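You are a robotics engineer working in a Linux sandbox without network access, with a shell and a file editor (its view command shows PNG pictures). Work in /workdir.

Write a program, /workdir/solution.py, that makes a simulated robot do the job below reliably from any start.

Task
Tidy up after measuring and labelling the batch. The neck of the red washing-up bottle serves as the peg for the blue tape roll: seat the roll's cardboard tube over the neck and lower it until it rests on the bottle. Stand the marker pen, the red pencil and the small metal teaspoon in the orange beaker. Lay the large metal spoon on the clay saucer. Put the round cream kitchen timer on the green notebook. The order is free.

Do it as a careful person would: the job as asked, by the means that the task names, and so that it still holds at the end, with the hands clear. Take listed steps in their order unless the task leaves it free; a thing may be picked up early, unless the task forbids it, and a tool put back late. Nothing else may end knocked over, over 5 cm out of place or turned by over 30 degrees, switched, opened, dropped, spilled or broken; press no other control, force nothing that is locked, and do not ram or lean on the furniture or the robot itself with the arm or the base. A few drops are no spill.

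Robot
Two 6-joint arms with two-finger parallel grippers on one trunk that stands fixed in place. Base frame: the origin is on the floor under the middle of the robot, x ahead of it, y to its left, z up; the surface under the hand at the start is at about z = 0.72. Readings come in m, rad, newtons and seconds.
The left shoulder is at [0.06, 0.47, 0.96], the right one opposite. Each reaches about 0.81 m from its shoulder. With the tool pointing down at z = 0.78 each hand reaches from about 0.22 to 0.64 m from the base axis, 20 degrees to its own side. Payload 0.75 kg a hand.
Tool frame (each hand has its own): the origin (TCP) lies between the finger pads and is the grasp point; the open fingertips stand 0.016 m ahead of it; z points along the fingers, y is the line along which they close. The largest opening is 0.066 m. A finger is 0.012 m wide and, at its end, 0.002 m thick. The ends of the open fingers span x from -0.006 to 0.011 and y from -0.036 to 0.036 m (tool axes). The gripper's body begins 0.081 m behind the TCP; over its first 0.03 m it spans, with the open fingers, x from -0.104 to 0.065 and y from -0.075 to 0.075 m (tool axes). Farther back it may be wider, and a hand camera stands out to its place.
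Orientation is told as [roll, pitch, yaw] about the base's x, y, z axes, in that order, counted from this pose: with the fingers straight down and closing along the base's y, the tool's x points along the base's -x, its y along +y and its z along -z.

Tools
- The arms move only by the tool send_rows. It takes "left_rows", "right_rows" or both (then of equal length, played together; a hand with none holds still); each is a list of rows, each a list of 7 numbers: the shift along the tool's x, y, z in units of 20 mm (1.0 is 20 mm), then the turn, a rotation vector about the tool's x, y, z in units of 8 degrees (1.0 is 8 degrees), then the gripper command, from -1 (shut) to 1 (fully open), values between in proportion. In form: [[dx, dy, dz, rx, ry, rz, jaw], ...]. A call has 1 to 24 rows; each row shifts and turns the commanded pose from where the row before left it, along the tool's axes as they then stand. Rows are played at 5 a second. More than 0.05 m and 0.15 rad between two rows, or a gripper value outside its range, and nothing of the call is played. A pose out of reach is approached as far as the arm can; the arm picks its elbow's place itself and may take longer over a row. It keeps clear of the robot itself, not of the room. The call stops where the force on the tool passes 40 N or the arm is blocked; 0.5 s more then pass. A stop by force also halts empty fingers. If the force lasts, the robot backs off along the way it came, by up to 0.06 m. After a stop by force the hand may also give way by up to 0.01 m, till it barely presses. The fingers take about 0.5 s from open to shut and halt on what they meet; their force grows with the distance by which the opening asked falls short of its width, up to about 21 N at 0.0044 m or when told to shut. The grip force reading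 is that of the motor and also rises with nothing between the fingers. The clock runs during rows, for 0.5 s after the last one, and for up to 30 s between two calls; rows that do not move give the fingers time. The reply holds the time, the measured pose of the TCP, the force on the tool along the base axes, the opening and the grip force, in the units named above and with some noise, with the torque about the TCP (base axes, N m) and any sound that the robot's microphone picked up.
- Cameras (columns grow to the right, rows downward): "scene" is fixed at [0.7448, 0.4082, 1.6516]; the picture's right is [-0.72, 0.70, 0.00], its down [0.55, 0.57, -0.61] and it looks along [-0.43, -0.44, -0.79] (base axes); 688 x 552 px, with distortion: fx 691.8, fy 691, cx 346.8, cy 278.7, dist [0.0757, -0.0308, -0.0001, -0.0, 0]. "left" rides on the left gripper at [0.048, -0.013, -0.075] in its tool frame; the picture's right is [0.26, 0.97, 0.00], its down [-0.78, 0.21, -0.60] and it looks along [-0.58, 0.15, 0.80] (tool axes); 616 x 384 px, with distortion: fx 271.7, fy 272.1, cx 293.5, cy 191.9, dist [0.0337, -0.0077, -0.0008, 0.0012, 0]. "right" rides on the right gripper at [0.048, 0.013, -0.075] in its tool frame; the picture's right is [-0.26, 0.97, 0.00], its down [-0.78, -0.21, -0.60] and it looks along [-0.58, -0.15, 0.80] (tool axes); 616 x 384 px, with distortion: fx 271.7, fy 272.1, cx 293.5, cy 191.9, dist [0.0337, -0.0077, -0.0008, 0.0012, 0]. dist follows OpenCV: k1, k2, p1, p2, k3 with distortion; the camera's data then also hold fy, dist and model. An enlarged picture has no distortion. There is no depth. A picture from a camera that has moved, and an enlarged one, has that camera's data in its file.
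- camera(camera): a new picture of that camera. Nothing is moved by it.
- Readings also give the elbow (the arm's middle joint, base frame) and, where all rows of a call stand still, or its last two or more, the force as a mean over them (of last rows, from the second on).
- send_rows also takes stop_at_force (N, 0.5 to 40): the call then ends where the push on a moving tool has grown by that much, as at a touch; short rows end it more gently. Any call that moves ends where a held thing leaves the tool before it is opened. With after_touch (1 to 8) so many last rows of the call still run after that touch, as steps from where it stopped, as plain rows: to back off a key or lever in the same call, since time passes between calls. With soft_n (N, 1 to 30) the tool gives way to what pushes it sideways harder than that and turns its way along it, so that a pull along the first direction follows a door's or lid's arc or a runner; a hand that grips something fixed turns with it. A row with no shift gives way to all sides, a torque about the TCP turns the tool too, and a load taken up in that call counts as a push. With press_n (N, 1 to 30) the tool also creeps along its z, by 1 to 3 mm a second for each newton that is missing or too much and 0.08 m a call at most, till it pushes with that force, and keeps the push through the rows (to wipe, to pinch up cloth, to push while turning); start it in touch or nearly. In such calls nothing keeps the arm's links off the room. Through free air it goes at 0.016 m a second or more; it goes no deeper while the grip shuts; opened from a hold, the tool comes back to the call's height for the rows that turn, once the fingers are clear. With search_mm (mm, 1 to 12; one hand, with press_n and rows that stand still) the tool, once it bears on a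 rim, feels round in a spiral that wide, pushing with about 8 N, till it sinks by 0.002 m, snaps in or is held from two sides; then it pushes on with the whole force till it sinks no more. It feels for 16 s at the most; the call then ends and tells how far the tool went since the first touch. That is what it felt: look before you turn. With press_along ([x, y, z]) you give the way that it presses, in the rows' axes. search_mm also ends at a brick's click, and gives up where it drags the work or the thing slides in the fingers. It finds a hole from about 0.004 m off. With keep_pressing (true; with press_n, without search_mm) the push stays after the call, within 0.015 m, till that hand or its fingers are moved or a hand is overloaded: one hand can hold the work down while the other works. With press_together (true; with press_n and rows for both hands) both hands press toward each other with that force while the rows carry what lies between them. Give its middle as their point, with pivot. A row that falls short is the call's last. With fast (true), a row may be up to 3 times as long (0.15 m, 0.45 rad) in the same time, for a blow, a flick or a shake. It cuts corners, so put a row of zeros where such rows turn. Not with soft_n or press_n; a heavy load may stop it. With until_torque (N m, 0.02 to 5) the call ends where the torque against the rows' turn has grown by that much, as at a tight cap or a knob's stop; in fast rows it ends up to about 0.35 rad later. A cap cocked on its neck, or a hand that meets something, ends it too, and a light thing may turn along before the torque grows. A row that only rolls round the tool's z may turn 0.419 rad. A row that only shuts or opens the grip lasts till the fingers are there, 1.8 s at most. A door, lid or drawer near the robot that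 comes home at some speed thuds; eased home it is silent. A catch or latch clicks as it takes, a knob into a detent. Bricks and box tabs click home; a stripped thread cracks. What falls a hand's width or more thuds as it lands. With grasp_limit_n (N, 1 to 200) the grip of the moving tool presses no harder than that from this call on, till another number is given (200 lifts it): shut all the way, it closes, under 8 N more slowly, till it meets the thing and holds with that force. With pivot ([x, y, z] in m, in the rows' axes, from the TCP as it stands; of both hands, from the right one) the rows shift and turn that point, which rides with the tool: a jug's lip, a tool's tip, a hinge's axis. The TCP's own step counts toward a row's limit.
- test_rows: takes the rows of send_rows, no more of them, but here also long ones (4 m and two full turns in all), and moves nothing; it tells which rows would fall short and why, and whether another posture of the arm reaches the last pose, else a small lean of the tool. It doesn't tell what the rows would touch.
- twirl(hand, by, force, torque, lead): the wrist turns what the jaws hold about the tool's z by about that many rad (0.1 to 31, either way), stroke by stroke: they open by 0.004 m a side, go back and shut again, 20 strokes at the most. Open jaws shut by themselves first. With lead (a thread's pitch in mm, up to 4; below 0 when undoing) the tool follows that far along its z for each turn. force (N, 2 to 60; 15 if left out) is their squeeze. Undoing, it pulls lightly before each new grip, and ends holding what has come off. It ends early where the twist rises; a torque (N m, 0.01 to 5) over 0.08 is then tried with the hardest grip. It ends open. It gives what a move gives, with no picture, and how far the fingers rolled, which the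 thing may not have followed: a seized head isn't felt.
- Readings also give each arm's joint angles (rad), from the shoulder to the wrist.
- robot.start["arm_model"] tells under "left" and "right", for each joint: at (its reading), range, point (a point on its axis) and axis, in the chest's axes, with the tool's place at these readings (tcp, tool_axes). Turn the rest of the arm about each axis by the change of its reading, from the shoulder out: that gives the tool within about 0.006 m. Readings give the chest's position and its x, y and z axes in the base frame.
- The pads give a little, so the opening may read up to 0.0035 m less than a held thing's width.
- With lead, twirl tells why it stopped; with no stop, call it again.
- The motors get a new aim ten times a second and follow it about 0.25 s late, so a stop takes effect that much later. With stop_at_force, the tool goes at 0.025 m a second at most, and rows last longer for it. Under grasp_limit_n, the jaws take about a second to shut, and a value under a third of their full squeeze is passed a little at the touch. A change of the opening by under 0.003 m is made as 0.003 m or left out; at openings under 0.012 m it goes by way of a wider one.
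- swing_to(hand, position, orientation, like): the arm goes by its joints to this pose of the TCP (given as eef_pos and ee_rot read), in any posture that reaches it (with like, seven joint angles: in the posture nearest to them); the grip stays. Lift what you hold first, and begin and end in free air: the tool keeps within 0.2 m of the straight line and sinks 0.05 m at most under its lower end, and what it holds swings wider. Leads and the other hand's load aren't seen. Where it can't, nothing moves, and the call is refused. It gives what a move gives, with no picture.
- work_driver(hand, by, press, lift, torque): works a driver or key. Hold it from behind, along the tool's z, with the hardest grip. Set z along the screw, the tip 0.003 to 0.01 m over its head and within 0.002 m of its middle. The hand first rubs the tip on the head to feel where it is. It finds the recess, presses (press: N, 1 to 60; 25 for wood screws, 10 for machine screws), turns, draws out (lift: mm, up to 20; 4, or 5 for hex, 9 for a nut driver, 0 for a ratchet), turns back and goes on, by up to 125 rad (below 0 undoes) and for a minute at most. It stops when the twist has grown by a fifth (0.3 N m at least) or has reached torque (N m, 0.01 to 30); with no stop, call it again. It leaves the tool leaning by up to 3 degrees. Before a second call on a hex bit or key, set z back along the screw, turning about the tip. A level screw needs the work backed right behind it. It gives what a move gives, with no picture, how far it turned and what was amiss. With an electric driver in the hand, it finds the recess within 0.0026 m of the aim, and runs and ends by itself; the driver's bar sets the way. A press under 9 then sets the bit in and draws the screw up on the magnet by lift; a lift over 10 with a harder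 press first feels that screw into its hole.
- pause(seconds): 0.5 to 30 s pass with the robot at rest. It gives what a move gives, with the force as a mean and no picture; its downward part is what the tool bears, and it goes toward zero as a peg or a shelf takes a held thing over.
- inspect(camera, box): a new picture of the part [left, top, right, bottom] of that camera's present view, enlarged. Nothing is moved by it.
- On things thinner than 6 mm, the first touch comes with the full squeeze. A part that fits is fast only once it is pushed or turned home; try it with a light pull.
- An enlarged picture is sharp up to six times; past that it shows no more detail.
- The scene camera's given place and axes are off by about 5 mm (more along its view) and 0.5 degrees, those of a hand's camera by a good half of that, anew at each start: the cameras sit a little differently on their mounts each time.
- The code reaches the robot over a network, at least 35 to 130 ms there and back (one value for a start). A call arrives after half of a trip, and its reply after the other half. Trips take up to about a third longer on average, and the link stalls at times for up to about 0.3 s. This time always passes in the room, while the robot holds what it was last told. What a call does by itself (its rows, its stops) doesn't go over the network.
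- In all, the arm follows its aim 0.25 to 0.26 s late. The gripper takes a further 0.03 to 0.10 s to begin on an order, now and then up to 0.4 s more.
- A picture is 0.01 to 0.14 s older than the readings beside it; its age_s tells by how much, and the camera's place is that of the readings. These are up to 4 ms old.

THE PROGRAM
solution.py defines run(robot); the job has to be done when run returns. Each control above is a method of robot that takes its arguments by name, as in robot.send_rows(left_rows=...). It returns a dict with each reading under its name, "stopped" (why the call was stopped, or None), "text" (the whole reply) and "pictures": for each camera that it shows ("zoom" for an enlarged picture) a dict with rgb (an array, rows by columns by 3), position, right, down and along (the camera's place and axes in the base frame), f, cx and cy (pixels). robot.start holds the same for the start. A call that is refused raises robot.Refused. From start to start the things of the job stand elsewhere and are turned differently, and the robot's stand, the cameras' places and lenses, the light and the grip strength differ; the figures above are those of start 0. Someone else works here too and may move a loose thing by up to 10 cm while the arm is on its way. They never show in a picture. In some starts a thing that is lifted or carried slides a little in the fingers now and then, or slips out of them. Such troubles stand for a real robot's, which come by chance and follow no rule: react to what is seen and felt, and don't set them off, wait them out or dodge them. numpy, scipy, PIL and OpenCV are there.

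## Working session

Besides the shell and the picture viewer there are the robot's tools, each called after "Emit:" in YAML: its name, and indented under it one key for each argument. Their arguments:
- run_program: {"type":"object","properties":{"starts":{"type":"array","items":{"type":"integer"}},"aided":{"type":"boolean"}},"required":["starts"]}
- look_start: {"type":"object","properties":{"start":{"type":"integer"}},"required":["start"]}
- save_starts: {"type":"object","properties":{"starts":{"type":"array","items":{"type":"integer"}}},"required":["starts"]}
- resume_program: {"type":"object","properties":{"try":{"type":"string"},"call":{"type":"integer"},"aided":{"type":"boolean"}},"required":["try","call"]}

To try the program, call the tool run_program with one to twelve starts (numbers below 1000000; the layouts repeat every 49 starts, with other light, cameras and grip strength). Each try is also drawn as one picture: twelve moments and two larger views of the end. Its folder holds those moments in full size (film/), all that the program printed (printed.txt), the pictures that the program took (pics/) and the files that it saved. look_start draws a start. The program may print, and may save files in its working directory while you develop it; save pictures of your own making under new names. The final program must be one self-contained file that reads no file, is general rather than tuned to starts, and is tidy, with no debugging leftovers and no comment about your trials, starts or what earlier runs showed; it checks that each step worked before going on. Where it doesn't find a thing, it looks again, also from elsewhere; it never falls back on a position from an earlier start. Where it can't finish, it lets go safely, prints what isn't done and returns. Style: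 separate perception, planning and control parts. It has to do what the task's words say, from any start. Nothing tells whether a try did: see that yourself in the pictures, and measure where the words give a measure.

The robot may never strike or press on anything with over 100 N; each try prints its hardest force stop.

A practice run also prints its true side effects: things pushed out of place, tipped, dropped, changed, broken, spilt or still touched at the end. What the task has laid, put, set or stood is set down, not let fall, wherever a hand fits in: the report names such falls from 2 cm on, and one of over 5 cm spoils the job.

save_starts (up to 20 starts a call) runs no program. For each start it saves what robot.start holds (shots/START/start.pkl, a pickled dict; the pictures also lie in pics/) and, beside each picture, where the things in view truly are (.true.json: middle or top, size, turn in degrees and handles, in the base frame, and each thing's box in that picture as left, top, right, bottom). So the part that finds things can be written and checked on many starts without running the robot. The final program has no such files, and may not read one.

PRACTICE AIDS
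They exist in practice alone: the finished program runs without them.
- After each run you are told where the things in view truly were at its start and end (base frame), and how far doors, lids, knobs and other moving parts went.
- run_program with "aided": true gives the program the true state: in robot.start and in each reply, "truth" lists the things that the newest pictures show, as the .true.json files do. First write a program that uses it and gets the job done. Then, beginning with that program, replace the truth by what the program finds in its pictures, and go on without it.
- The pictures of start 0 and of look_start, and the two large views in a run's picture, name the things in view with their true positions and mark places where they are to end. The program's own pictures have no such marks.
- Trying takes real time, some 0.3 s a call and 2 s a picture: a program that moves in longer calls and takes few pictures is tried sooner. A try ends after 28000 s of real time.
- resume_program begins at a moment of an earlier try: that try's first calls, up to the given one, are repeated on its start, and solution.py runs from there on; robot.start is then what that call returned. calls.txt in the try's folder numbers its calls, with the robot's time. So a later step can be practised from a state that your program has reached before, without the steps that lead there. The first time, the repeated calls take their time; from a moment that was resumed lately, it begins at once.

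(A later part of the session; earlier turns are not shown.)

```bash
cd /workdir && cat src/p3_world.py src/p4_space.py
```

```text
# ======================================================================================
# Perception: the state of the table
# ======================================================================================

BYSTANDERS = ("vinegar", "basin")
FAR_SIDE = prism((0.95, 0), TABLE, 0.95, 0.01, half=(0.2, 1.0))


def around(point, reach):
    """Spots on the level of a point, round it."""
    return raster(point[:2] - reach, point[:2] + reach, 0.004, point[2]).reshape(-1, 3)


class World:
    """Where each thing is thought to be. A doubted one was not seen there at the last look.
    Lists of views begin with one of the scene camera."""

    SURE, LIKELY, POSSIBLE = 0.62, 0.52, 0.42

    def __init__(self):
        self.shapes = all_shapes()
        self.things = [name for name in self.shapes if name not in BYSTANDERS]
        self.poses, self.hosts, self.doubted = {}, {}, set()
        self.witnesses = {}     # views that show a thing where it is
        self.last_seen = {}     # the latest scene view that showed it
        self.rests = {}         # the poses, in its host's frame, that it may have come to rest in
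        self.suspected = {}     # the hosts of things that seem to have missed them
        self.bad_grasps = {name: [] for name in self.things}    # holds that the hand failed to get
        self.false_alarms = dict.fromkeys(self.shapes, 0)
        self.unexplored = {name for name, shape in self.shapes.items() if shape.height > 0.1}

    def solids(self, name):
        shape, T = self.shapes[name], self.poses[name]
        return placed(shape.solids, T) if T[2, 2] > 0.995 or shape.balls is None else as_prisms(carried(T, shape.balls))

    def obstacles(self, side, without=()):
        """All that an arm must not touch: also the other arm at rest, and wherever a tall thing may stand unseen."""
        prisms = [FAR_SIDE, prism((0.04, -0.47 if side == "left" else 0.47), 1.0, 1.35, 0.09, half=(0.17, 0))]
        for name in self.unexplored - set(self.poses):
            shape = self.shapes[name]
            low, high = np.array(shape.region)
            prisms.append(prism((low + high) / 2, TABLE, TABLE + shape.height, shape.width, half=(high - low) / 2))
        return prisms + [solid for name in self.poses if name not in without for solid in self.solids(name)]

    def unobscured(self, name, views, host=None):
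        """The views without what other things hide. A host that the thing rests on, or is about to, hides nothing of it."""
        open_to = {name, host} | self.doubted
        solids = [corners_of(self.solids(other)) for other in self.poses if other not in open_to]
        return [view.blocked_by(solids) for view in views]

    def knows(self, name):
        return name in self.poses and name not in self.doubted

    def done(self, chore):
        return self.hosts.get(chore.thing) == chore.host and self.knows(chore.thing)

    def believe(self, name, T, views):
        """Take the pose that these views show; what rests on the thing goes along."""
        for guest in [guest for guest, host in self.hosts.items() if host == name]:
            self.poses[guest] = T @ inverse(self.poses[name]) @ self.poses[guest]
        self.poses[name], self.last_seen[name] = T, views[0]
        self.witnesses[name] = views[:1] + [view for view in views[1:] if judge(self.shapes[name], [view], T).shown > 0.1][:10]
        self.doubted.discard(name)

    def suppose(self, name, T):
        """A thing has been let go on the table, as yet unseen."""
        self.poses[name], self.witnesses[name] = T, []
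        self.hosts.pop(name, None)

    def suppose_on(self, name, host, rests):
        """A thing has been let go on its host, as yet unseen."""
        self.suppose(name, self.poses[host] @ rests[0])
        self.hosts[name], self.rests[name] = host, rests

    def undisturbed(self, name, view, T):
        """Whether a scene view shows the edges of a thing at pose T just as they were when the thing was last seen."""
        points, shows = astride(view, self.shapes[name].outline, T[None], 0.001)
        differs, seen = changes(view, self.last_seen[name], points.mean(0)[shows])
        return seen.mean() > 0.3 and differs[seen].mean() < 0.2

    def plausible(self, name, views, spots):
        """Thin things are easily mistaken: they are sought only clear of the others, and where the scene has changed.
        Where the scene camera does not see, it takes a hand's camera."""
        shape = self.shapes[name]
        if not shape.thin:
            return spots
        others = [solid for other in self.poses if other != name and self.knows(other) for solid in self.solids(other)]
        points = spots + UP * 0.008
        keep = (distance_to(others, points) > 0.6 * shape.solids[-1][5]) & np.any([view.sees(points) for view in views], 0)
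        if name in self.last_seen:
            differs, seen = changes(views[0], self.last_seen[name], points)
            keep &= differs | ~seen
        return spots[keep]

    def track(self, name, views, follow=True):
        """See whether a thing is still in its place. If it is near there instead, follow it or else doubt it."""
        shape, T, views = self.shapes[name], self.poses[name], self.unobscured(name, views)
        if self.undisturbed(name, views[0], T):
            self.false_alarms[name] += name in self.doubted
        else:
            here, patience = judge(shape, views, T), 0.15 * self.false_alarms[name]
            if here.shown < 0.25:
                return
            other = self.nearby(name, views)
            here = other if displacement(shape, T, other.T) < 0.004 and other.fit > here.fit else here
            moved = other.fit > max(here.fit + 0.12 + patience, self.LIKELY)
            if moved and follow:
                return self.believe(name, other.T, views)
            if moved or here.fit < self.POSSIBLE - patience:
                return self.doubted.add(name)
        self.doubted.discard(name)
        if len(views) > 1:
            self.poses[name] = polish(shape, self.witnesses[name] + views, T, level_moves(shape, T), 0.0015).T
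            self.witnesses[name] = self.witnesses[name][:12] + views[1:]

    def nearby(self, name, views):
        """The best sighting of a thing that may have slid."""
        shape, T = self.shapes[name], self.poses[name]
        spots = self.plausible(name, views, around(apply(T, shape.hub * EX[None])[0], 0.13))
        best = strongest([polish(shape, views, T, level_moves(shape, T)), search(shape, views, views, spots)])
        return self.unturned(name, views, best)

    def unturned(self, name, views, sighting):
        """A bulky thing keeps its turn, unless the views speak against that."""
        shape, T = self.shapes[name], self.poses[name]
        slid = polish(shape, views, pose(T[:3, :3], sighting.T[:3, 3]), level_moves(shape, T)[:2])
        return judge(shape, views, slid.T if slid.fit > sighting.fit - 0.06 and not shape.thin else sighting.T)

    def refine(self, name, views):
        """Place a thing exactly by views from several sides. If they do not bear it out, the sighting was false."""
        shape, host = self.shapes[name], self.suspected.pop(name, None)
        views = self.unobscured(name, views, self.hosts.get(name))
        best = search(shape, views, views, around(apply(self.poses[name], shape.hub * EX[None])[0], 0.025))
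        if best.fit > (self.SURE if host else self.LIKELY):
            self.believe(name, self.unturned(name, views, best).T, views)
        elif host:
            self.suppose_on(name, host, self.rests[name])
        elif shape.thin:
            del self.poses[name], self.last_seen[name]
        else:
            self.doubted.add(name)

    def find(self, name, views, least=LIKELY):
        """Search the table for a thing; the first view leads, and if that will not do, all of them."""
        shape, views = self.shapes[name], self.unobscured(name, views)
        spots = self.plausible(name, views, raster(*shape.region, 0.008 if name in BYSTANDERS else 0.004).reshape(-1, 3))
        best = search(shape, views[:1], views, spots)
        if len(views) > 1 and (best.fit < self.SURE or name in BYSTANDERS):
            best = strongest([best, search(shape, views, views, spots)])
        if best.fit > least and not (shape.thin and name in self.last_seen and self.undisturbed(name, views[0], best.T)):
            self.hosts.pop(name, None)
            self.believe(name, best.T, views)

    def confirm(self, name, views):
        """See whether a thing rests on its host. In the beaker little of it shows, so it must not lie elsewhere."""
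        shape, host = self.shapes[name], self.hosts[name]
        open_views = self.unobscured(name, views, host)
        if host == "beaker":
            self.find(name, views, self.SURE)
            if name not in self.hosts:
                self.suspected[name] = host
        elif not (self.witnesses[name] and self.undisturbed(name, open_views[0], self.poses[name])):
            best = strongest(polish(shape, open_views, T, level_moves(shape, T), 0.006) for T in self.poses[host] @ self.rests[name])
            if best.fit > self.POSSIBLE:
                self.believe(name, best.T, open_views)
            else:
                self.doubted.add(name)

    def survey(self, views, names):
        """Check these things against views of the whole table, and search for those that are missing."""
        for name in sorted(names, key=lambda name: name in self.hosts):
            if name in self.hosts:
                self.confirm(name, views)
            elif name in self.poses:
                self.track(name, views)
            if self.knows(name):
                self.last_seen[name] = self.unobscured(name, views[:1], self.hosts.get(name))[0]
            else:
                self.find(name, views)


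# ======================================================================================
# Planning: free space and routes
# ======================================================================================

ROBOT_STAND = [prism((-0.05, 0), 0.785, 0.835, 0.002, half=(0.22, 0.63)), prism((-0.2, 0), 0.8, 1.7, 0.04)]
SELF_MARGIN = 0.005     # the robot keeps this far from its stand, by where its readings put the hand
NO_BALLS = np.zeros((0, 4))


def least_gap(prisms, balls):
    return (distance_to(prisms, balls[..., :3]) - balls[..., 3]).min(-1, initial=0.12)


def link_balls(model, q):
    """Balls along the forearm and the upper arm."""
    elbow, wrist, _ = model.chain(q)
    share = np.array([0.15, 0.32, 0.5, 0.68, 0.85, 1.0])[:, None]
    fore = wrist[..., None, :] + share * (elbow - wrist)[..., None, :]
    upper = model.shoulder + share[1:] * (elbow - model.shoulder)[..., None, :]
    centres = np.concatenate([fore, upper], -2)
    return np.concatenate([centres, np.full(centres.shape[:-1] + (1,), 0.042)], -1)


@dataclass
class Space:
    """What one arm, with its jaws at some opening and perhaps a load, has to keep clear of."""

    side: str
    model: Kinematics
    prisms: list
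    opening: float = FULL_OPENING
    load: np.ndarray = field(default_factory=lambda: NO_BALLS)

    def gap(self, balls):
        own_base = [prism(self.model.shoulder, 0.8, 1.03, 0.075)]
        return least_gap(self.prisms + ROBOT_STAND + own_base, balls)

    def clearance(self, q, at_table=False):
        """The least gap of the arm, the hand and its load. At a grasp, the fingertips and the load may be at the table."""
        fingers, body = hand_balls(self.side, self.opening)
        balls = carried(self.model.forward(q), np.vstack([fingers, self.load, body]))
        above = balls[..., 2] - balls[..., 3] - TABLE
        above[..., :len(fingers) + len(self.load)] += 0.03 * at_table
        links = link_balls(self.model, q)
        as_read = carried(Kinematics(self.model.shoulder).forward(q), body)
        return np.min([self.gap(balls), above.min(-1), least_gap(self.prisms + ROBOT_STAND, links),
                       least_gap(ROBOT_STAND, as_read) - SELF_MARGIN], 0)

    def waypoints(self, start, goal, count):
        """Postures that might serve on a way: round both ends, straight above and behind them, and between."""
        chance = np.random.default_rng(0)
        share = np.clip(chance.uniform(-0.4, 1.4, (count, 1)), 0, 1)
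        noise = chance.normal(size=(count, 6)) * [0.25, 0.25, 0.3, 0.2, 0.3, 0.15] - [0, 0.4, 0, 0, 0, 0]
        postures = [start + share * (goal - start) + chance.uniform(0.05, 1, (count, 1)) * noise]
        up, back = combinations([0, 0.03, 0.06, 0.1, 0.15, 0.2], [0, 0.04, 0.09])
        for q in (start, goal):
            postures.append(self.model.solve_near(shift(np.outer(up, UP)) @ self.model.forward(q) @ shift(np.outer(-back, UP)), q))
        postures = np.vstack(postures)
        over_table = self.model.forward(postures)[:, 0, 3] > 0.25
        return postures[(self.model.margin(postures) > 0.02) & (over_table | (len(self.load) == 0))]

    def route(self, start, goal):
        """Corners of a short way through joint space, with a wide margin if there is room for one."""
        for margin, count in product((0.045, 0.03, 0.018, 0.008), (50, 200)):
            corners = self.route_with(start, goal, margin, count)
            if corners is not None:
                return corners
        raise Trouble(f"no free way for the {self.side} arm")

    def route_with(self, start, goal, margin, count):
        """The shortest way by the waypoints that keeps the margin, or near its ends what they have."""
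        ends = np.array([start, goal])
        room, spots = self.clearance(ends) - 0.002, self.model.forward(ends)[:, :3, 3]

        def clear(q):
            away = norm(self.model.forward(q)[:, None, :3, 3] - spots)
            return self.clearance(q) >= np.minimum(margin, (room + 5 * margin * away).min(1))

        def joined(a, b):
            return clear(np.linspace(a, b, int(effort(b - a) / 0.02) + 3)).all()

        if joined(start, goal):
            return [goal]
        nodes = self.waypoints(start, goal, count)
        nodes = np.vstack([ends, nodes[clear(nodes)]])
        lengths, tried = effort(nodes[:, None] - nodes) ** 1.2 + 0.02, {}
        for _ in range(400):
            onward, way = dijkstra(lengths, indices=1, return_predecessors=True)[1], [0]
            while way[-1] > 1 or len(way) == 1:
                way.append(onward[way[-1]])
            if way[-1] != 1:
                return None
            for leg in zip(way, way[1:]):
                tried[leg] = tried.get(leg) or joined(*nodes[list(leg)])
                lengths[leg] = lengths[leg[::-1]] = lengths[leg] * tried[leg]
            if all(tried[leg] for leg in zip(way, way[1:])):
                return nodes[way[1:]]
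        return None


def effort(step):
    """Roughly how far (m) a change of the joints moves the farthest part of the hand."""
    return norm(step * np.array([0.6, 0.6, 0.45, 0.2, 0.22, 0.11]))


def line(model, q, T, step=0.01):
    """Postures that take the tool straight from posture q to pose T."""
    start = model.forward(q)
    twist = twist_between(start, T)
    count = int(max(norm(twist[3:]) / step, norm(twist[:3]) / (4 * step))) + 1
    path = [q]
    for share in np.arange(1, count + 1) / count:
        path.append(model.solve_near(nudged(start, twist * share), path[-1]))
    return np.array(path[1:])


def lookouts(space, lens, targets, seed, count=4000):
    """Postures well clear of everything, and how sharply (0 to 1) the hand's camera sees the target points from each."""
    chance = np.random.default_rng(seed)
    outward = 1 if space.side == "left" else -1
    spots = chance.uniform([0.25, -0.15, 0.82], [0.56, 0.42, 1.02], (count, 3)) * [1, outward, 1]
    heading = bearing(spots - space.model.shoulder) + chance.normal(0, 0.9, count)
    axes = tool_axes(heading, chance.uniform(0, 1.4, count), chance.uniform(-np.pi, np.pi, count))
    q = space.model.solve(pose(axes, spots)).reshape(-1, 6)
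    q = q[(space.model.margin(q) > 0.08) & (np.abs(q[:, 2] - 1.7) < 0.75) & (np.abs(q[:, 3]) < 2.0)]
    q = q[space.clearance(q) > 0.055]
    tool = space.model.forward(q)
    eye = (tool @ lens.T)[:, None, :3, 3]
    near = norm(targets[:, :2] - eye[..., :2]) < 1.8 * (eye[..., 2] - TABLE)
    return q, (lens.sees(apply(inverse(tool), targets)) & near) / (1 + (norm(targets - eye) / 0.25) ** 2)
```

```bash
cd /workdir && cat src/p5_plan.py
```

```text
# ======================================================================================
# Planning: how to take each thing and how to set it down
# ======================================================================================

HOPELESS = 10.0


def shortfall(value, wish, least):
    """A cost that is 0 down to the wished value, 1 at the least value and hopeless below that."""
    lack = np.maximum(wish - value, 0) / (wish - least)
    return np.minimum(lack, 1) ** 2 + (lack > 1) * (HOPELESS + 2 * lack)


def spread(gene, low, high):
    return low + gene * (high - low)


def half_turn(gene):
    return np.pi * (gene > 0.5)


def tilted(toward):
    """Rotations that tilt the vertical toward level vectors, by the angles that their lengths give."""
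    return from_rotvec(np.cross(UP, toward).reshape(-1, 3)).reshape(toward.shape + (3,))


def pinch(axes, at, height, opening):
    """Tool poses with a point of a thing along x midway between the fingers, and their lowest corner at a height."""
    z = height + 0.0055 * np.abs(axes[:, 2, 0]) + (opening / 2 + 0.002) * np.abs(axes[:, 2, 1])
    tips = np.c_[at[:, 0], (at[:, 2] - z) * axes[:, 2, 1] / axes[:, 1, 1], z]
    return pose(axes, tips - axes @ [0.0025, 0, TIP])


@dataclass(eq=False)
class Chore:
    """A thing and the host where it belongs. Genes from 0 to 1 shape the grasp and the setting down;
    the fourth and fifth choose between half turns.
    grasps(genes) gives tool poses in the thing's frame and their cost. settings(genes, hold), for the thing's poses
    in the tool frame, gives its way (n, k, 4, 4) in the host's frame and the cost of that."""

    thing: str
    host: str
    opening: float      # of the jaws before the grasp
    widths: tuple       # the readings of the jaws that a good grasp gives
    loosened: float     # of the jaws when they let go
    dive = 0.0          # how far past the planned grasp the fingers are sent, so that they meet the table
    snug = 0.0          # by how much less room than usual the hand has at the host
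    play = 0.008        # how far the host may give way while the thing is lowered
    round = False

    def approach(self, tool):
        """The offset from which the hand comes to the grasp."""
        return UP * 0.06 + 0 * tool[..., :3, 2]

    def retreat(self, tool, thing):
        """Offsets (n, 2, 3) by which the hand leaves what it has set down."""
        return self.approach(tool)[:, None] * np.array([[0.5], [1.1]])

    def rests(self, T):
        """The poses in which the thing may come to rest, the likeliest first, when let go at pose T in the host's frame."""
        return T[None]


@dataclass(eq=False)
class StandStick(Chore):
    """Taken near one end, raised upright and put into the beaker with its foot on the floor."""

    half_length: float
    radius: float       # where it is taken
    foot_radius: float
    insets: tuple       # how far from its end it may be taken
    roll: float
    either_way: bool
    dive: float
    play = 0.028

    def grasps(self, g):
        lean, roll = spread(g[:, 0], -0.6, 0.87), spread(g[:, 1], -self.roll, self.roll)
        end = half_turn(g[:, 3]) * self.either_way
        axes = turn(0, roll) @ tool_axes(end, lean, half_turn(g[:, 4]))
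        at = np.outer((spread(g[:, 2], *self.insets) - self.half_length) * np.cos(end), EX) + UP * self.radius
        cost = (roll / self.roll) ** 2 + 0.6 * (lean / 0.87) ** 2 + 0.5 * (g[:, 2] - 0.5) ** 2
        return pinch(axes, at, 0.0 if self.dive else 0.002, self.opening), cost

    def settings(self, g, hold):
        tool = inverse(hold)
        down = np.outer(-np.sign(tool[:, 0, 3]), EX)
        ahead = unit(tool[:, :3, 2] * [0, 1, 1])
        upright = np.stack([ahead, np.cross(ahead, down), -down], 1)
        foot = level_vector(g[:, 1] * (0.03 - self.foot_radius), 2 * np.pi * g[:, 2])
        crossing = level_vector(g[:, 3] * (0.035 - self.radius), 2 * np.pi * g[:, 4])
        tilt = (crossing - foot) / BEAKER_RIM
        entry = level_vector(g[:, 5] * 0.02, 2 * np.pi * g[:, 6]) + UP * (BEAKER_RIM + 0.025)
        early = np.linspace(1, 0, 6)[:, None]
        feet = early * entry[:, None] + (1 - early) * (foot + np.outer(BEAKER_FLOOR + spread(g[:, 8], 0.006, 0.014), UP))[:, None]
        axes = tilted(tilt[:, None] - early * EX * 0.45 * g[:, 7, None, None]) @ upright[:, None]
        ways = pose(axes, feet) @ shift(-down * self.half_length - UP * self.radius)[:, None]
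        rolling = (norm(foot + crossing) / 0.04) ** 2 * self.either_way
        cost = 0.5 * np.maximum(1 - norm(tilt) / 0.25, 0) ** 2 + 0.4 * rolling + 0.3 * (g[:, [5, 7, 8]] ** 2).sum(1)
        return pose(turn(2, 2 * np.pi * g[:, 0]), np.zeros(3))[:, None] @ ways, cost

    def rests(self, T):
        upward = T[:3, 0] * np.sign(T[2, 0])
        foot = apply(T, self.radius * UP[None])[0] - upward * self.half_length
        toward = unit(upward * [1, 1, 0])
        to_rim = np.sqrt(max((foot @ toward) ** 2 + (0.0415 - self.radius) ** 2 - norm(foot[:2]) ** 2, 0)) - foot @ toward
        tipping = from_rotvec(np.cross(upward, unit(toward * to_rim + UP * (BEAKER_RIM - BEAKER_FLOOR))))
        return pose(tipping, np.r_[foot[:2], BEAKER_FLOOR]) @ shift(-foot) @ T[None]


class LaySpoon(Chore):
    """Taken by the edges of its handle and laid with the bowl on the saucer's floor and the handle on the rim."""

    dive, snug = 0.002, 0.005

    def grasps(self, g):
        lean, roll, along = spread(g[:, 0], -0.75, 0.75), spread(g[:, 1], -0.6, 0.6), spread(g[:, 2], -0.058, -0.012)
        height = np.interp(along, [-0.06, -0.04, 0.0], [0.003, 0.006, 0.0135])
        axes = turn(0, roll) @ tool_axes(0.0, lean, half_turn(g[:, 4]))
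        cost = 2.5 * (roll / 0.6) ** 2 + 0.6 * (lean / 0.75) ** 2 + (g[:, 2] - 0.3) ** 2
        cost += shortfall(height - 0.014 * np.abs(np.sin(roll)), 0.004, 0.001)
        return pinch(axes, np.c_[along, 0 * along, height], 0.0, self.opening), cost

    @staticmethod
    def lying(roll):
        bowl = pose(turn(1, 0.15) @ turn(0, roll), np.multiply.outer(0.007 * np.sin(roll) ** 2, UP) + [0.025, 0, 0.019])
        return bowl @ shift([-0.065, 0, -0.012])

    def settings(self, g, hold):
        roll, heights = spread(g[:, 1], -1.3, 1.3), np.array([0.06, 0.03, 0]) + 0.008 * g[:, 2:3]
        ways = pose(turn(2, 2 * np.pi * g[:, :1]), heights[..., None] * UP) @ self.lying(roll)[:, None]
        return ways, 1.5 * roll ** 2 + 0.4 * g[:, 2] ** 2

    def rests(self, T):
        return pose(turn(2, bearing(T[:3, 0]) + np.array([0, -0.1, 0.1])), -0.002 * UP) @ self.lying(0.0)


class HangTape(Chore):
    """Taken by its wall and lowered over the bottle's neck onto the shoulder."""

    SEAT, snug, round = 0.128, 0.005, True

    def grasps(self, g):
        lean = spread(g[:, 1], -0.95, 0.95)
        axes = tool_axes(0.0, lean, half_turn(g[:, 4]))
        tips = np.outer(0.004 * np.sin(lean), EX) + [0, 0.047, 0.02] + axes[:, :, 2] * 0.011
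        around = pose(turn(2, 2 * np.pi * g[:, 0]), np.zeros(3))
        return around @ pose(axes, tips - axes @ [0.0025, 0, TIP]), 0.8 * (lean / 0.95) ** 2

    def settings(self, g, hold):
        fingers = inverse(hold)[:, :3, 2] * [1, 1, 0]
        tilt = -fingers[:, None] * 0.5 * g[:, 1, None, None] * np.array([1, 1, 0.5, 0, 0])[:, None]
        heights = np.array([0.25, 0.21, 0.18, 0.155, self.SEAT]) + 0.04 * norm(tilt) + 0.008 * g[:, 2:3]
        ways = pose(turn(2, 2 * np.pi * g[:, :1]) @ tilted(tilt), heights[..., None] * UP)
        return ways, g[:, 1] ** 2 + g[:, 2] ** 2

    def retreat(self, tool, thing):
        outward = unit((tool[:, :3, 3] - thing[:, :3, 3]) * [1, 1, 0])
        return np.stack([UP * 0.03 + 0 * outward, UP * 0.045 + 0.03 * outward], 1)

    def rests(self, T):
        return pose(turn(0, [0, -0.25, 0.25, -0.5, 0.5]), self.SEAT * UP)


class PutTimer(Chore):
    """Taken by its body, under the dial, and set on the middle of the notebook."""

    round = True

    def grasps(self, g):
        axes = tool_axes(2 * np.pi * g[:, 0], spread(g[:, 1], 0.55, 0.9), half_turn(g[:, 4]))
        tips = UP * 0.019 + axes[:, :, 2] * 0.007
        return pose(axes, tips - axes @ [0.0025, 0, TIP]), 0.8 * (g[:, 1] - 0.65) ** 2

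    def settings(self, g, hold):
        aside = level_vector(0.025 * g[:, 1], 2 * np.pi * g[:, 2])
        return pose(turn(2, 2 * np.pi * g[:, :1]), aside[:, None] + np.outer([0.063, 0.038, 0.013], UP)), g[:, 1] ** 2

    def approach(self, tool):
        return -0.06 * tool[..., :3, 2]

    def rests(self, T):
        return shift([[T[0, 3], T[1, 3], 0.013]])


def all_chores():
    return [
        PutTimer("timer", "notebook", FULL_OPENING, (0.054, 0.0635), FULL_OPENING),
        HangTape("tape", "bottle", 0.036, (0.012, 0.022), 0.024),
        LaySpoon("spoon", "saucer", 0.024, (EMPTY, 0.013), 0.022),
        StandStick("teaspoon", "beaker", 0.024, (EMPTY, 0.012), 0.02, 0.07, 0.002, 0.012, (0.016, 0.03), 0.1, False, 0.003),
        StandStick("marker", "beaker", 0.034, (0.013, 0.023), 0.03, 0.0675, 0.009, 0.009, (0.012, 0.026), 0.35, True, 0.0),
        StandStick("pencil", "beaker", 0.024, (0.003, 0.011), 0.02, 0.086, 0.00375, 0.004, (0.018, 0.055), 0.16, True, 0.003)]


@dataclass
class Plan:
    side: str
    genes: np.ndarray
    cost: float
    hold: np.ndarray        # the thing's pose in the tool frame
    taking: np.ndarray      # postures: hovering, halfway, grasping, lifted
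    setting: np.ndarray     # postures from the entry to the release, and two of the retreat


class Planner:
    """Breeds grasps and settings of one chore for one arm, for the world as it is known now."""

    GRASP_GENES, GENES = 5, 14

    def __init__(self, world, chore, arm, goal=None):
        """With a goal, the thing is to be laid there on the table instead of on its host."""
        self.chore, self.side, self.model, self.goal = chore, arm.side, arm.model, goal
        self.thing, self.host = world.poses[chore.thing], world.poses.get(chore.host)
        self.load = world.shapes[chore.thing].balls
        self.bad_grasps = world.bad_grasps[chore.thing]
        self.around = self.beside_host = self.at_host = world.obstacles(arm.side, without=[chore.thing])
        if goal is None:
            self.beside_host = world.obstacles(arm.side, without=[chore.thing, chore.host])
            self.at_host = self.beside_host + shrunk(world.solids(chore.host), chore.snug)

    def ways(self, genes, holds):
        if self.goal is None:
            ways, cost = self.chore.settings(genes[:, self.GRASP_GENES:], holds)
            return self.host @ ways, cost
        turned = pose(turn(2, 2 * np.pi * genes[:, -1:] * self.chore.round), np.outer([0.05, 0.025, 0.001], UP))
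        return self.goal @ turned, 0.0

    def stroke(self, T):
        """The easier of the two postures for each series of tool poses (n, k, 4, 4), and its strain."""
        q = self.model.solve_near(T[:, None], self.model.solve(T[:, T.shape[1] // 2])[:, :, None])
        others = np.delete(np.minimum(q - self.model.LOW, self.model.HIGH - q), 2, -1).min((-1, -2))
        strain = (shortfall(others, 0.25, 0.05) + 2 * shortfall(q[..., 2].min(-1), 1.05, 0.5)
                  + shortfall(-q[..., 2].max(-1), -2.35, -2.75) + 0.05 * np.abs(q[..., 3]).max(-1) ** 2
                  + shortfall(-np.abs(np.diff(q[..., 3])).max(-1), -0.15, -0.6))
        best = strain.argmin(1)
        return q[np.arange(len(q)), best], strain.min(1)

    def rate(self, genes, hold=None):
        """Cost, hold and postures for each set of genes. With a hold given, the thing is in the hand already,
        and less room will do."""
        chore, count = self.chore, len(genes)
        if hold is None:
            grasps, cost = chore.grasps(genes)
            holds, tool = inverse(grasps), self.thing @ grasps
            back = chore.approach(tool)
            taking, strain = self.stroke(shift(np.stack([back, back / 2, 0 * back, UP * 0.05 + 0 * back], 1)) @ tool[:, None])
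            cost = cost + strain + sum(1.5 * np.exp(-np.square((holds - bad)[:, :3] / [0.25, 0.25, 0.25, 0.025]).sum((1, 2)))
                                       for bad in self.bad_grasps)
        else:
            holds, cost, taking = np.broadcast_to(hold, (count, 4, 4)), np.zeros(count), np.zeros((count, 0, 6))
        ways, awkward = self.ways(genes, holds)
        tools = ways @ inverse(holds)[:, None]
        leaving = shift(chore.retreat(tools[:, -1], ways[:, -1])) @ tools[:, -1:]
        setting, strain = self.stroke(np.concatenate([tools, leaving], 1))
        cost = cost + awkward + strain + 0.7 * effort(taking[:, -1:] - setting[:, :1]).sum(1) ** 2

        chosen = np.argsort(np.maximum(cost, HOPELESS), kind="stable")[:300]
        crowding = np.full(count, 1e3)
        hand, load = Space(self.side, self.model, self.at_host, chore.loosened), carried(ways[chosen], self.load)
        gaps = [hand.clearance(setting[chosen], at_table=self.goal is not None).min(1), hand.gap(load[:, :-1]).min(1) + 0.003,
                replace(hand, prisms=self.beside_host).gap(load[:, -1]) + 0.003]
        if hold is None:
            hand = Space(self.side, self.model, self.around, chore.opening)
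            gaps.append(np.minimum(hand.clearance(taking[chosen, 1:], at_table=True).min(1),
                                   replace(hand, opening=FULL_OPENING).clearance(taking[chosen, 0]) - 0.005))
        crowding[chosen] = sum(1.5 * shortfall(gap, 0.016, 0.002 if hold is None else -0.002) for gap in gaps)
        return cost + crowding, holds, taking, setting

    def plan(self, genes, hold=None):
        return Plan(self.side, genes, *(part[0] for part in self.rate(genes[None], hold)))

    def best(self, hold=None, seed=0):
        chance = np.random.default_rng(seed)
        genes = chance.random((3000, self.GENES))
        for size in np.geomspace(0.25, 0.02, 16):
            genes = genes[np.argsort(self.rate(genes, hold)[0])]
            kinds = (genes[:, 3:5] > 0.5) @ [1, 2]
            elders = np.vstack([genes[kinds == kind][:8] for kind in range(4)])
            young, mates = elders[chance.integers(len(elders), size=(2, 268))]
            young = np.where(chance.random(young.shape) < 0.15, mates, young)
            young = young + chance.normal(0, size, young.shape) * (chance.random(young.shape) < 0.4)
            young = np.where(chance.random(young.shape) < 0.03, chance.random(young.shape), young)
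            genes = np.vstack([elders, np.where(chance.random(young.shape) < 0.5, young % 1, np.clip(young, 0, 1))])
        return self.plan(genes[self.rate(genes, hold)[0].argmin()], hold)


def cheapest(planners, hold=None, good=3.0):
    """The best plan of some planners, which try again while it is not good. None if all are hopeless."""
    plans = []
    for seed in range(3):
        plans += [planner.best(hold, seed) for planner in planners]
        best = min(plans, key=lambda plan: plan.cost)
        if best.cost < good:
            break
    return best if best.cost < HOPELESS else None


def free_places(world, name, count):
    """Poses on the middle of the table, within reach of both arms, where a thing has room."""
    chance = np.random.default_rng(0)
    poses = pose(turn(2, chance.uniform(-np.pi, np.pi, 400)), chance.uniform([0.3, -0.25, TABLE], [0.52, 0.25, TABLE], (400, 3)))
    room = least_gap(world.obstacles("left", without=[name]), carried(poses, world.shapes[name].balls))
    return poses[np.argsort(-np.minimum(room, 0.04) + 0.02 * np.abs(poses[:, 1, 3]))[:count]]


def next_move(world, chore, arms):
    """A plan that brings a thing to its host, or else to a place on the table from where one does, and that place."""
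    plan = cheapest([Planner(world, chore, arm) for arm in arms])
    if plan:
        return plan, None
    for place in free_places(world, chore.thing, 10):
        later = copy(world)
        later.poses = {**world.poses, chore.thing: place}
        plan = cheapest([Planner(world, chore, arm, place) for arm in arms])
        if plan and cheapest([Planner(later, chore, arm) for arm in arms]):
            return plan, place
    raise Impasse(f"no arm has a way to move the {chore.thing}")


def rolled_flat(shape, hold):
    """The hold of a flat handle that has rolled over between the pads, which now lie on its faces."""
    gripped = shape.balls[np.argsort(norm(shape.balls[:, :3] - inverse(hold)[:3, 3]))[:3], :3]
    face = unit(UP - EX * np.polyfit(gripped[:, 0], gripped[:, 2], 1)[0])
    pad = hold[1, :3] * np.copysign(1, hold[1, :3] @ face)
    roll = from_rotvec(unit(np.cross(face, pad)) * np.arccos(min(face @ pad, 1)))
    return hold @ pose(roll, gripped[0]) @ shift(-gripped[0])
```

```bash
cd /workdir && cat src/p6_ctrl.py src/p7_job.py
```

```text
# ======================================================================================
# Control
# ======================================================================================

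class Arm:
    """Moves one arm by its joints, making up for the play that friction leaves in them."""

    SIGNS = {"left": np.array([-1, 1, 1, -1, 1, -1]), "right": np.ones(6)}
    SLACK = np.array([0.001, 0.001, 0.0012, 0.003, 0.003, 0.005])

    def __init__(self, rig, side):
        self.rig, self.side = rig, side
        self.shoulder = np.array([0.06, 0.47 if side == "left" else -0.47, 0.96])
        self.nominal = self.model = Kinematics(self.shoulder)
        self.aim, self.jaw = self.q, 1.0
        self.lag, self.adrift = self.usual_lag(self.q), False

    def reading(self, name):
        return self.rig.reply[f"{self.side}_{name}"]

    @property
    def read_pose(self):
        return pose(Rotation.from_euler("xyz", self.reading("ee_rot")).as_matrix() @ DOWN, self.reading("eef_pos"))

    @property
    def q(self):
        """Joint readings, sharpened by the finer reading of the tool's pose."""
        q = np.delete(self.reading("joint angles"), 2) * self.SIGNS[self.side]
        weight = np.r_[[1.0] * 3, [4.0] * 3]
        J = self.nominal.jacobian(q) * weight[:, None]
        miss = twist_between(self.nominal.forward(q), self.read_pose) * weight
        return q + np.linalg.solve(J.T @ J + 0.1 * np.eye(6), J.T @ miss)

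    @property
    def pose(self):
        return self.model.forward(self.q)

    @property
    def opening(self):
        return self.reading("gripper_width")

    def rows(self, aims):
        T = self.nominal.forward(np.vstack([self.aim, aims]))
        step = inverse(T[:-1]) @ T[1:]
        return np.c_[step[:, :3, 3] / 0.02, to_rotvec(step[:, :3, :3]) / np.radians(8), np.full(len(step), self.jaw)]

    def play(self, aims, **options):
        """Send joint aims, one for each row."""
        for first in range(0, len(aims), 24):
            part = aims[first:first + 24]
            self.rig.call("send_rows", **{f"{self.side}_rows": self.rows(part).tolist()}, **options)
            self.aim = part[-1]
            if self.rig.reply["stopped"]:
                self.aim, self.lag, self.adrift = self.q, self.usual_lag(self.q), True
                raise Trouble(f"the {self.side} arm was stopped: {self.rig.reply['stopped']}")

    @staticmethod
    def usual_lag(q):
        """Reading minus aim, for joints that last moved backward and forward. Friction grows with the load."""
        reach = abs(0.62 * np.sin(q[1] + 0.2) + 0.38 * np.sin(q[1] + q[2]))
        return np.array([[0.002, 0.010 + 0.026 * reach ** 2, 0.006, 0.004, 0.005, 0.004],
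                         [-0.002, -0.009, -0.008, -0.004, -0.003, -0.004]])

    def in_rows(self, start, end):
        """Aims from one to another in even steps, each short enough for a row."""
        for parts in range(1, 100):
            aims = np.linspace(start, end, parts + 1)
            T = self.nominal.forward(aims)
            twists = twist_between(T[:-1], T[1:])
            if max(norm(twists[:, :3]).max() / 0.145, norm(twists[:, 3:]).max() / 0.048, np.abs(aims[1] - start).max() / 0.2) < 1:
                return list(aims[1:])

    def follow(self, path, speed=0.2):
        """Go through postures at a speed (m/s), starting and ending softly."""
        corners = np.vstack([self.q, path])
        along = np.r_[0, np.cumsum(effort(np.diff(corners, axis=0)) + 1e-9)]
        count = int(1.25 * along[-1] / (0.2 * speed)) + 1
        pace = np.minimum(np.minimum(np.arange(count) + 0.5, count - 0.5 - np.arange(count)), 2.5)
        marks = np.cumsum(pace) / pace.sum() * along[-1]
        aims, reached, way = [self.aim], corners[0].copy(), np.zeros(6)
        for mark in marks:
            q = np.array([np.interp(mark, along, joint) for joint in corners.T])
            moves = np.abs(q - reached) > self.SLACK
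            way[moves], reached[moves] = np.sign(q - reached)[moves], q[moves]
            gone = np.clip(mark / 0.1 - 0.5, 0, 1)
            lag = (1 - gone) * self.lag + gone * self.usual_lag(q)
            aims += self.in_rows(aims[-1], np.where(way == 0, aims[-1], reached - np.where(way > 0, lag[1], lag[0])))
        self.play(np.array(aims[1:]))
        surprise = np.where(way == 0, 0, self.q - self.aim - np.where(way > 0, lag[1], lag[0]))
        self.lag = lag + surprise
        self.adrift |= effort(self.lag - self.usual_lag(q)).max() > 0.03

    def settle(self, T, within=0.0012, tries=6):
        """Correct the last millimetres toward a pose; its position counts more than its turn."""
        weight = np.r_[[0.06] * 3, [1.0] * 3]
        for _ in range(tries):
            miss = twist_between(self.pose, T) * weight
            if norm(miss[3:]) < within and norm(miss[:3]) < 1.5 * within:
                return
            J = self.model.jacobian(self.q) * weight[:, None]
            self.follow([self.q + np.linalg.solve(J.T @ J + 0.04 ** 2 * np.eye(6), J.T @ miss)], 0.05)

    def ease_off(self):
        """Press only half as hard on whatever the tool has met."""
        self.lag = self.usual_lag(self.q)
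        self.play(np.array(self.in_rows(self.aim, (self.aim + self.q - self.lag.mean(0)) / 2)))

    def retake_aim(self):
        """After the arm was stopped or held back, the robot's aim is not known exactly; a swing on the spot sets it anew."""
        q = self.q
        T = self.nominal.forward(q)
        turned = Rotation.from_matrix(T[:3, :3] @ DOWN).as_euler("xyz")
        joints = np.insert(q * self.SIGNS[self.side], 2, 0)
        self.rig.call("swing_to", hand=self.side, position=T[:3, 3].tolist(), orientation=turned.tolist(), like=joints.tolist())
        self.aim, self.lag, self.adrift = q, self.usual_lag(q), False

    def set_jaws(self, opening, **options):
        self.jaw = 2 * np.clip(opening / FULL_OPENING, 0, 1) - 1
        self.play(np.array([self.aim] * 2), **options)

    def balls(self):
        """Balls that cover the whole arm as it stands."""
        hand = carried(self.pose, np.vstack(hand_balls(self.side, self.opening)))
        return np.vstack([hand, link_balls(self.model, self.q)])


class Rig:
    """The robot: its arms, its cameras and what is known of their errors."""

    def __init__(self, robot):
        self.robot, self.reply = robot, robot.start
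        self.arms = {side: Arm(self, side) for side in SIDES}
        pictures = robot.start["pictures"]
        mounts = {side: inverse(arm.read_pose) @ told_pose(pictures[side]) for side, arm in self.arms.items()}
        shoulders = {side: arm.shoulder for side, arm in self.arms.items()}
        self.calibration = Calibration(told_pose(pictures["scene"]), shoulders, mounts)
        self.overview = View(pictures["scene"], self.calibration.scene)
        self.lenses = {side: View(pictures[side], mounts[side]) for side in SIDES}
        for side, lens in self.lenses.items():
            lens.hide(np.vstack(hand_balls(side, FULL_OPENING)))
        self.grain, self.cameras = None, []

    def ask(self, name, **arguments):
        try:
            return getattr(self.robot, name)(**arguments)
        except self.robot.Refused as refusal:
            raise Trouble(f"the robot refused {name}: {refusal}") from refusal

    def call(self, name, **arguments):
        self.reply = self.ask(name, **arguments)

    def view(self, picture, side, q=None):
        """A view without the arms. Its camera's pose keeps up with the calibration."""
        view = View(picture, self.calibration.camera(side, q))
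        self.cameras.append((view.T, side, q))
        for arm in self.arms.values():
            view.hide(arm.balls())
        return view

    def scene_view(self, points, enlarged=None):
        """An enlarged scene picture round these points, put together from parts where one is too coarse."""
        pixels, size = self.overview.project(points), self.overview.size
        pixels = np.clip(pixels[pixels[:, 0] > -999], 0, size)
        low, high = pixels.min(0), pixels.max(0)
        part = (size * np.clip(((high - low) / size).max(), 1 / 6, 1 / (enlarged or 1))).astype(int)
        starts = [np.linspace(a, b - s, int(np.ceil((b - a - s) / (s - 8))) + 1) if b - a > s + 1 else [(a + b - s) / 2]
                  for a, b, s in zip(low, high, part)]
        corners = [np.clip(corner, 0, size - part).astype(int) for corner in product(*starts)]
        counts = [((pixels >= c) & (pixels <= c + part)).all(1).sum() for c in corners]
        pictures = [self.ask("inspect", camera="scene", box=np.r_[c, c + part].tolist())["pictures"]["zoom"]
                    for c, count in zip(corners, counts) if count >= 0.1 * max(counts)]
        return self.view(stitched(pictures), "scene")

    def hand_view(self, arm):
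        """A picture from a hand. Where it shows enough of the table, it also improves the calibration."""
        view = self.view(self.ask("camera", camera=arm.side)["pictures"][arm.side], arm.side, arm.q)
        scene, doubt = self.calibration.scene, self.calibration.doubt(arm.side, arm.q)
        rays = self.grain.register(view, scene, doubt, 55) or self.grain.register(view, scene, 0.01 + 1.5 * doubt, 90)
        if rays:
            self.calibration.add(arm.side, arm.q, *rays)
            for each in self.arms.values():
                each.model = self.calibration.model(each.side)
            for T, side, q in self.cameras:
                T[:] = self.calibration.camera(side, q)
        return view


# ======================================================================================
# The job
# ======================================================================================

PARK = np.array([0, -0.9, 2.2, 0, 1.6, 0])


class Worker:
    """Looks, plans and moves, one chore and one arm at a time, and checks each step."""

    ROUNDS, ATTEMPTS = 3, 5

    def __init__(self, robot):
        self.rig, self.world, self.chores = Rig(robot), World(), all_chores()
        self.arms = list(self.rig.arms.values())
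        self.held, self.hold, self.taken_from = None, None, None
        self.tours, self.backdrop = 0, None

    # ---------------------------------------------------------------- moving

    def space(self, arm, extra=()):
        load = carried(self.hold, self.world.shapes[self.held].balls) if self.held else NO_BALLS
        return Space(arm.side, arm.model, self.world.obstacles(arm.side, [self.held]) + list(extra), arm.opening, load)

    def go(self, arm, q, extra=()):
        if arm.adrift:
            with tolerated():
                arm.retake_aim()
        for corner in self.space(arm, extra).route(arm.q, q):
            arm.follow([corner], 0.2 if self.held else 0.3)

    def slide(self, arm, poses, speed):
        """Take the tool straight from pose to pose."""
        path = [arm.q]
        for T in poses:
            path += list(line(arm.model, path[-1], T))
        arm.follow(path[1:], speed)

    def rise(self, arm, height):
        self.slide(arm, [shift(UP * height) @ arm.pose], 0.08)

    def park(self, arm):
        """Out of the way and out of the scene camera's sight, with the jaws open."""
        other = next(each for each in self.arms if each is not arm)
        for attempt in range(3):
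            with tolerated():
                if attempt:
                    self.rise(arm, 0.04)
                if effort(arm.q - PARK) > 0.05:
                    self.go(arm, PARK, as_prisms(other.balls()[::2]))
                if arm.jaw < 1:
                    arm.set_jaws(FULL_OPENING)
                return
        raise Trouble(f"the {arm.side} arm cannot get out of the way")

    # ---------------------------------------------------------------- looking

    def table_view(self):
        area = raster((0.17, -0.62), (0.78, 0.45), 0.02).reshape(-1, 3)
        self.backdrop = self.rig.scene_view(np.vstack([area, area[area[:, 0] > 0.45] + UP * 0.22]), 3)
        return self.backdrop

    def tour(self, arm, targets, count, calibrating=False):
        """Hand pictures that show the targets from close by or, while calibrating, teach most about the arm."""
        self.tours += 1
        postures, sharpness = lookouts(self.space(arm), self.rig.lenses[arm.side], targets, self.tours)
        views, wanted = [], np.ones(len(targets))
        for k in range(count):
            if not sharpness.any():
                break
            worth = -0.25 * effort(postures - arm.q)
            if calibrating:
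                worth += np.log(np.minimum((sharpness > 0).sum(1), 200) + 1) * (1.2 if k < 3 else 0.7)
                worth += np.log(self.rig.calibration.doubt(arm.side, postures))
            else:
                worth += np.log(sharpness @ wanted + 1e-6)
                wanted *= 1 - sharpness[worth.argmax()]
            q, eyes = postures[worth.argmax()], self.rig.calibration.camera(arm.side, postures)[:, :3, 3]
            apart = (effort(postures - q) if calibrating else norm(eyes - eyes[worth.argmax()])) > 0.12
            postures, sharpness = postures[apart], sharpness[apart]
            with tolerated():
                self.go(arm, q)
                views.append(self.rig.hand_view(arm))
        self.park(arm)
        return views

    def explore(self):
        """Find everything, and learn where the hands truly are."""
        rig, world = self.rig, self.world
        for arm in self.arms:
            self.park(arm)
        before = self.table_view()
        world.survey([before], world.things)
        rig.grain = GrainMap(before)
        for name in world.poses:
            rig.grain.leave_out(corners_of(world.solids(name)))
        grain = rig.grain.points[::25, ::25][rig.grain.seen[::25, ::25]]
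        views = [view for arm in self.arms for view in self.tour(arm, grain, 8, calibrating=True)]
        self.world = world = World()
        world.survey([before] + views, world.shapes)
        world.survey([self.table_view()], world.things)
        self.seek(world.shapes)
        world.unexplored.clear()

    def seek(self, names):
        """Look from several sides at those of these things that are little known, and sweep the table for missing ones."""
        views = self.make_sure(names)
        missing = [name for name in names if not self.world.knows(name)]
        if missing:
            table = raster((0.2, -0.6), (0.7, 0.42), 0.03).reshape(-1, 3)
            views += [view for arm in self.arms for view in self.tour(arm, table, 6)]
            self.world.survey([self.table_view()] + views, missing)
            self.make_sure(missing)

    def make_sure(self, names):
        world, views = self.world, []
        for name in names:
            if world.knows(name) and name not in BYSTANDERS and len(world.witnesses[name]) < 3:
                arm = self.rig.arms["left" if world.poses[name][1, 3] > 0 else "right"]
                views += self.tour(arm, corners_of(world.solids(name))[::6], 3)
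                world.refine(name, [self.table_view()] + views)
        return views

    def look(self, arm, name, at_load=False):
        """Look closely at a thing and, if asked, at how the hand holds its load. Tells how far the thing has moved."""
        world, before = self.world, self.world.poses[name]
        points = np.vstack([before[:3, 3] + circle(12) * 0.15, corners_of(world.solids(name)), arm.pose[:3, 3] + UP * 0.04])
        for _ in range(2):
            hand, scene = self.rig.hand_view(arm), self.rig.scene_view(points)
            if at_load:
                views = world.unobscured(self.held, [scene.since(self.backdrop), hand.colour_blind()], name)
                self.hold = search_in_hand(world.shapes[self.held], views, arm.pose, self.hold)
            if self.held:
                world.poses[self.held] = arm.pose @ self.hold
            if name == self.held:
                return 0.0
            world.track(name, [scene, hand], follow=self.held is not None)
            if world.knows(name):
                return displacement(world.shapes[name], before, world.poses[name])
        raise Trouble(f"the {name} is not where it was")

    # ---------------------------------------------------------------- taking and setting down

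    def replan(self, chore, arm, plan, goal):
        """The plan as it fits the newest look, or a new one if it has become much worse."""
        planner = Planner(self.world, chore, arm, goal)
        kept = planner.plan(plan.genes, self.hold)
        if kept.cost < min(plan.cost + 2, HOPELESS):
            return replace(kept, cost=plan.cost)
        plan = cheapest([planner], self.hold)
        if plan is None:
            raise Trouble(f"the {arm.side} arm has no way to move the {chore.thing}")
        return plan

    def take(self, chore, arm, plan, goal):
        world = self.world
        for _ in range(5):
            self.go(arm, plan.taking[0])
            self.look(arm, chore.thing)
            plan = self.replan(chore, arm, plan, goal)
            if effort(plan.taking[0] - arm.q) < 0.04:
                break
        else:
            raise Trouble(f"there is no steady way to take the {chore.thing}")
        arm.set_jaws(chore.opening)
        self.close_in(chore, arm, plan, 0.028)
        self.look(arm, chore.thing)
        if self.close_in(chore, arm, plan, 0.008) > 0.004 or not self.grip(chore, arm, plan):
            world.bad_grasps[chore.thing].append(plan.hold)
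            raise Trouble(f"the {arm.side} hand did not get the {chore.thing}")
        self.taken_from = world.poses[chore.thing]
        hold = inverse(arm.pose) @ self.taken_from
        self.held, self.hold = chore.thing, pose(plan.hold[:3, :3], np.where(EY, plan.hold[:3, 3], hold[:3, 3]))
        self.rise(arm, 0.05)
        self.check_grip(arm)
        return plan

    def close_in(self, chore, arm, plan, short):
        """Bring the tool to its grasp, but for a distance short of it. Tells by how much it misses that place."""
        grasp = self.world.poses[chore.thing] @ inverse(plan.hold)
        T = shift(unit(chore.approach(grasp)) * short) @ grasp
        self.slide(arm, [T], 0.06)
        if short > 0:
            arm.settle(T)
        return norm(arm.pose[:3, 3] - T[:3, 3])

    def grip(self, chore, arm, plan):
        """Go the last bit, deeper after a miss, and shut the jaws in two steps. Tells whether they have the thing."""
        misses = min(len(self.world.bad_grasps[chore.thing]), 2)
        self.close_in(chore, arm, plan, -chore.dive * (1 + misses / 2))
        arm.ease_off()
        arm.set_jaws(chore.widths[1])
        arm.set_jaws(0)
        return chore.widths[0] < arm.opening < chore.widths[1]

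    def check_grip(self, arm):
        """The jaws tell whether the load is still there, and whether a flat handle has rolled over in them."""
        if arm.opening < EMPTY:
            raise Trouble(f"the {self.held} has slipped out of the grip")
        if arm.opening < 0.0035:
            self.hold = rolled_flat(self.world.shapes[self.held], self.hold)

    def set_down(self, chore, arm, plan, goal):
        world, watched = self.world, chore.host if goal is None else chore.thing
        for _ in range(6):
            plan = self.replan(chore, arm, plan, goal)
            self.go(arm, plan.setting[0])
            self.check_grip(arm)
            world.poses[self.held] = arm.pose @ self.hold
            moved = self.look(arm, watched, at_load=True) > 0.006
            plan = self.replan(chore, arm, plan, goal)
            if moved or effort(plan.setting[0] - arm.q) > 0.04:
                continue
            *way, final, first, second = arm.model.forward(plan.setting)
            self.slide(arm, way[:1], 0.06)
            arm.settle(way[0], 0.002)
            self.slide(arm, way[1:], 0.08)
            arm.settle(way[-1], 0.002, 3)
            self.check_grip(arm)
            if self.look(arm, watched) < chore.play:
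                break
            self.slide(arm, way[::-1], 0.08)
        else:
            raise Trouble(f"the {watched} does not stay in place")
        self.slide(arm, [final], 0.04)
        arm.ease_off()
        self.check_grip(arm)
        if goal is None:
            world.suppose_on(chore.thing, chore.host, chore.rests(inverse(world.poses[chore.host]) @ arm.pose @ self.hold))
        else:
            world.suppose(chore.thing, goal)
        self.held = self.hold = None
        arm.set_jaws(chore.loosened)
        self.slide(arm, [first], 0.06)
        arm.settle(first, 0.005, 2)
        self.slide(arm, [second], 0.08)

    def back_off(self, arm):
        """Straight up, till the load is above whatever it is in or on."""
        height = 0.04
        if self.held:
            space, balls = self.space(arm), carried(arm.pose @ self.hold, self.world.shapes[self.held].balls)
            heights = np.arange(0.02, 0.16, 0.01)
            beside = np.vstack([np.zeros(3), circle(8) * 0.02])
            gaps = space.gap(carried(shift(beside + heights[:, None, None] * UP), balls)).min(1)
            height = heights[np.argmax(gaps > 0.005)]
        self.rise(arm, height)

    def recover(self, chore, arm):
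        """What is still in the grip goes to its host by another way, or else back onto the table. Then the hand lets go."""
        goals = [None, None, self.taken_from, *free_places(self.world, chore.thing, 6)] if self.held else []
        while self.held and arm.opening > EMPTY and goals:
            goal = goals.pop(0)
            with tolerated():
                self.back_off(arm)
                plan = cheapest([Planner(self.world, chore, arm, goal)], self.hold)
                if plan and (goal is not None or self.world.knows(chore.host)):
                    return self.set_down(chore, arm, plan, goal)
        if self.held:
            self.world.suppose(self.held, self.taken_from)
            self.held = self.hold = None
        if arm.opening < chore.loosened:
            arm.set_jaws(chore.loosened)
        self.back_off(arm)

    # ---------------------------------------------------------------- the whole

    def attempt(self, chore):
        """One move of a thing, and a look at what came of it."""
        self.seek([chore.host, chore.thing])
        for name in (chore.host, chore.thing):
            if not self.world.knows(name):
                raise Impasse(f"the {name} is not to be seen")
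        if self.world.done(chore):
            return
        plan, goal = next_move(self.world, chore, self.arms)
        arm = self.rig.arms[plan.side]
        try:
            self.set_down(chore, arm, self.take(chore, arm, plan, goal), goal)
        except Trouble as trouble:
            print(trouble)
            with tolerated():
                self.recover(chore, arm)
        self.park(arm)
        self.world.survey([self.table_view()], self.world.things)

    def work(self):
        self.explore()
        for chore in self.chores * self.ROUNDS:
            with tolerated(Impasse):
                for _ in range(self.ATTEMPTS):
                    if not self.world.done(chore):
                        self.attempt(chore)


def run(robot):
    worker = Worker(robot)
    with tolerated():
        worker.work()
    for chore in worker.chores:
        if not worker.world.done(chore):
            print(f"not done: the {chore.thing} is not known to be on or in the {chore.host}")
```

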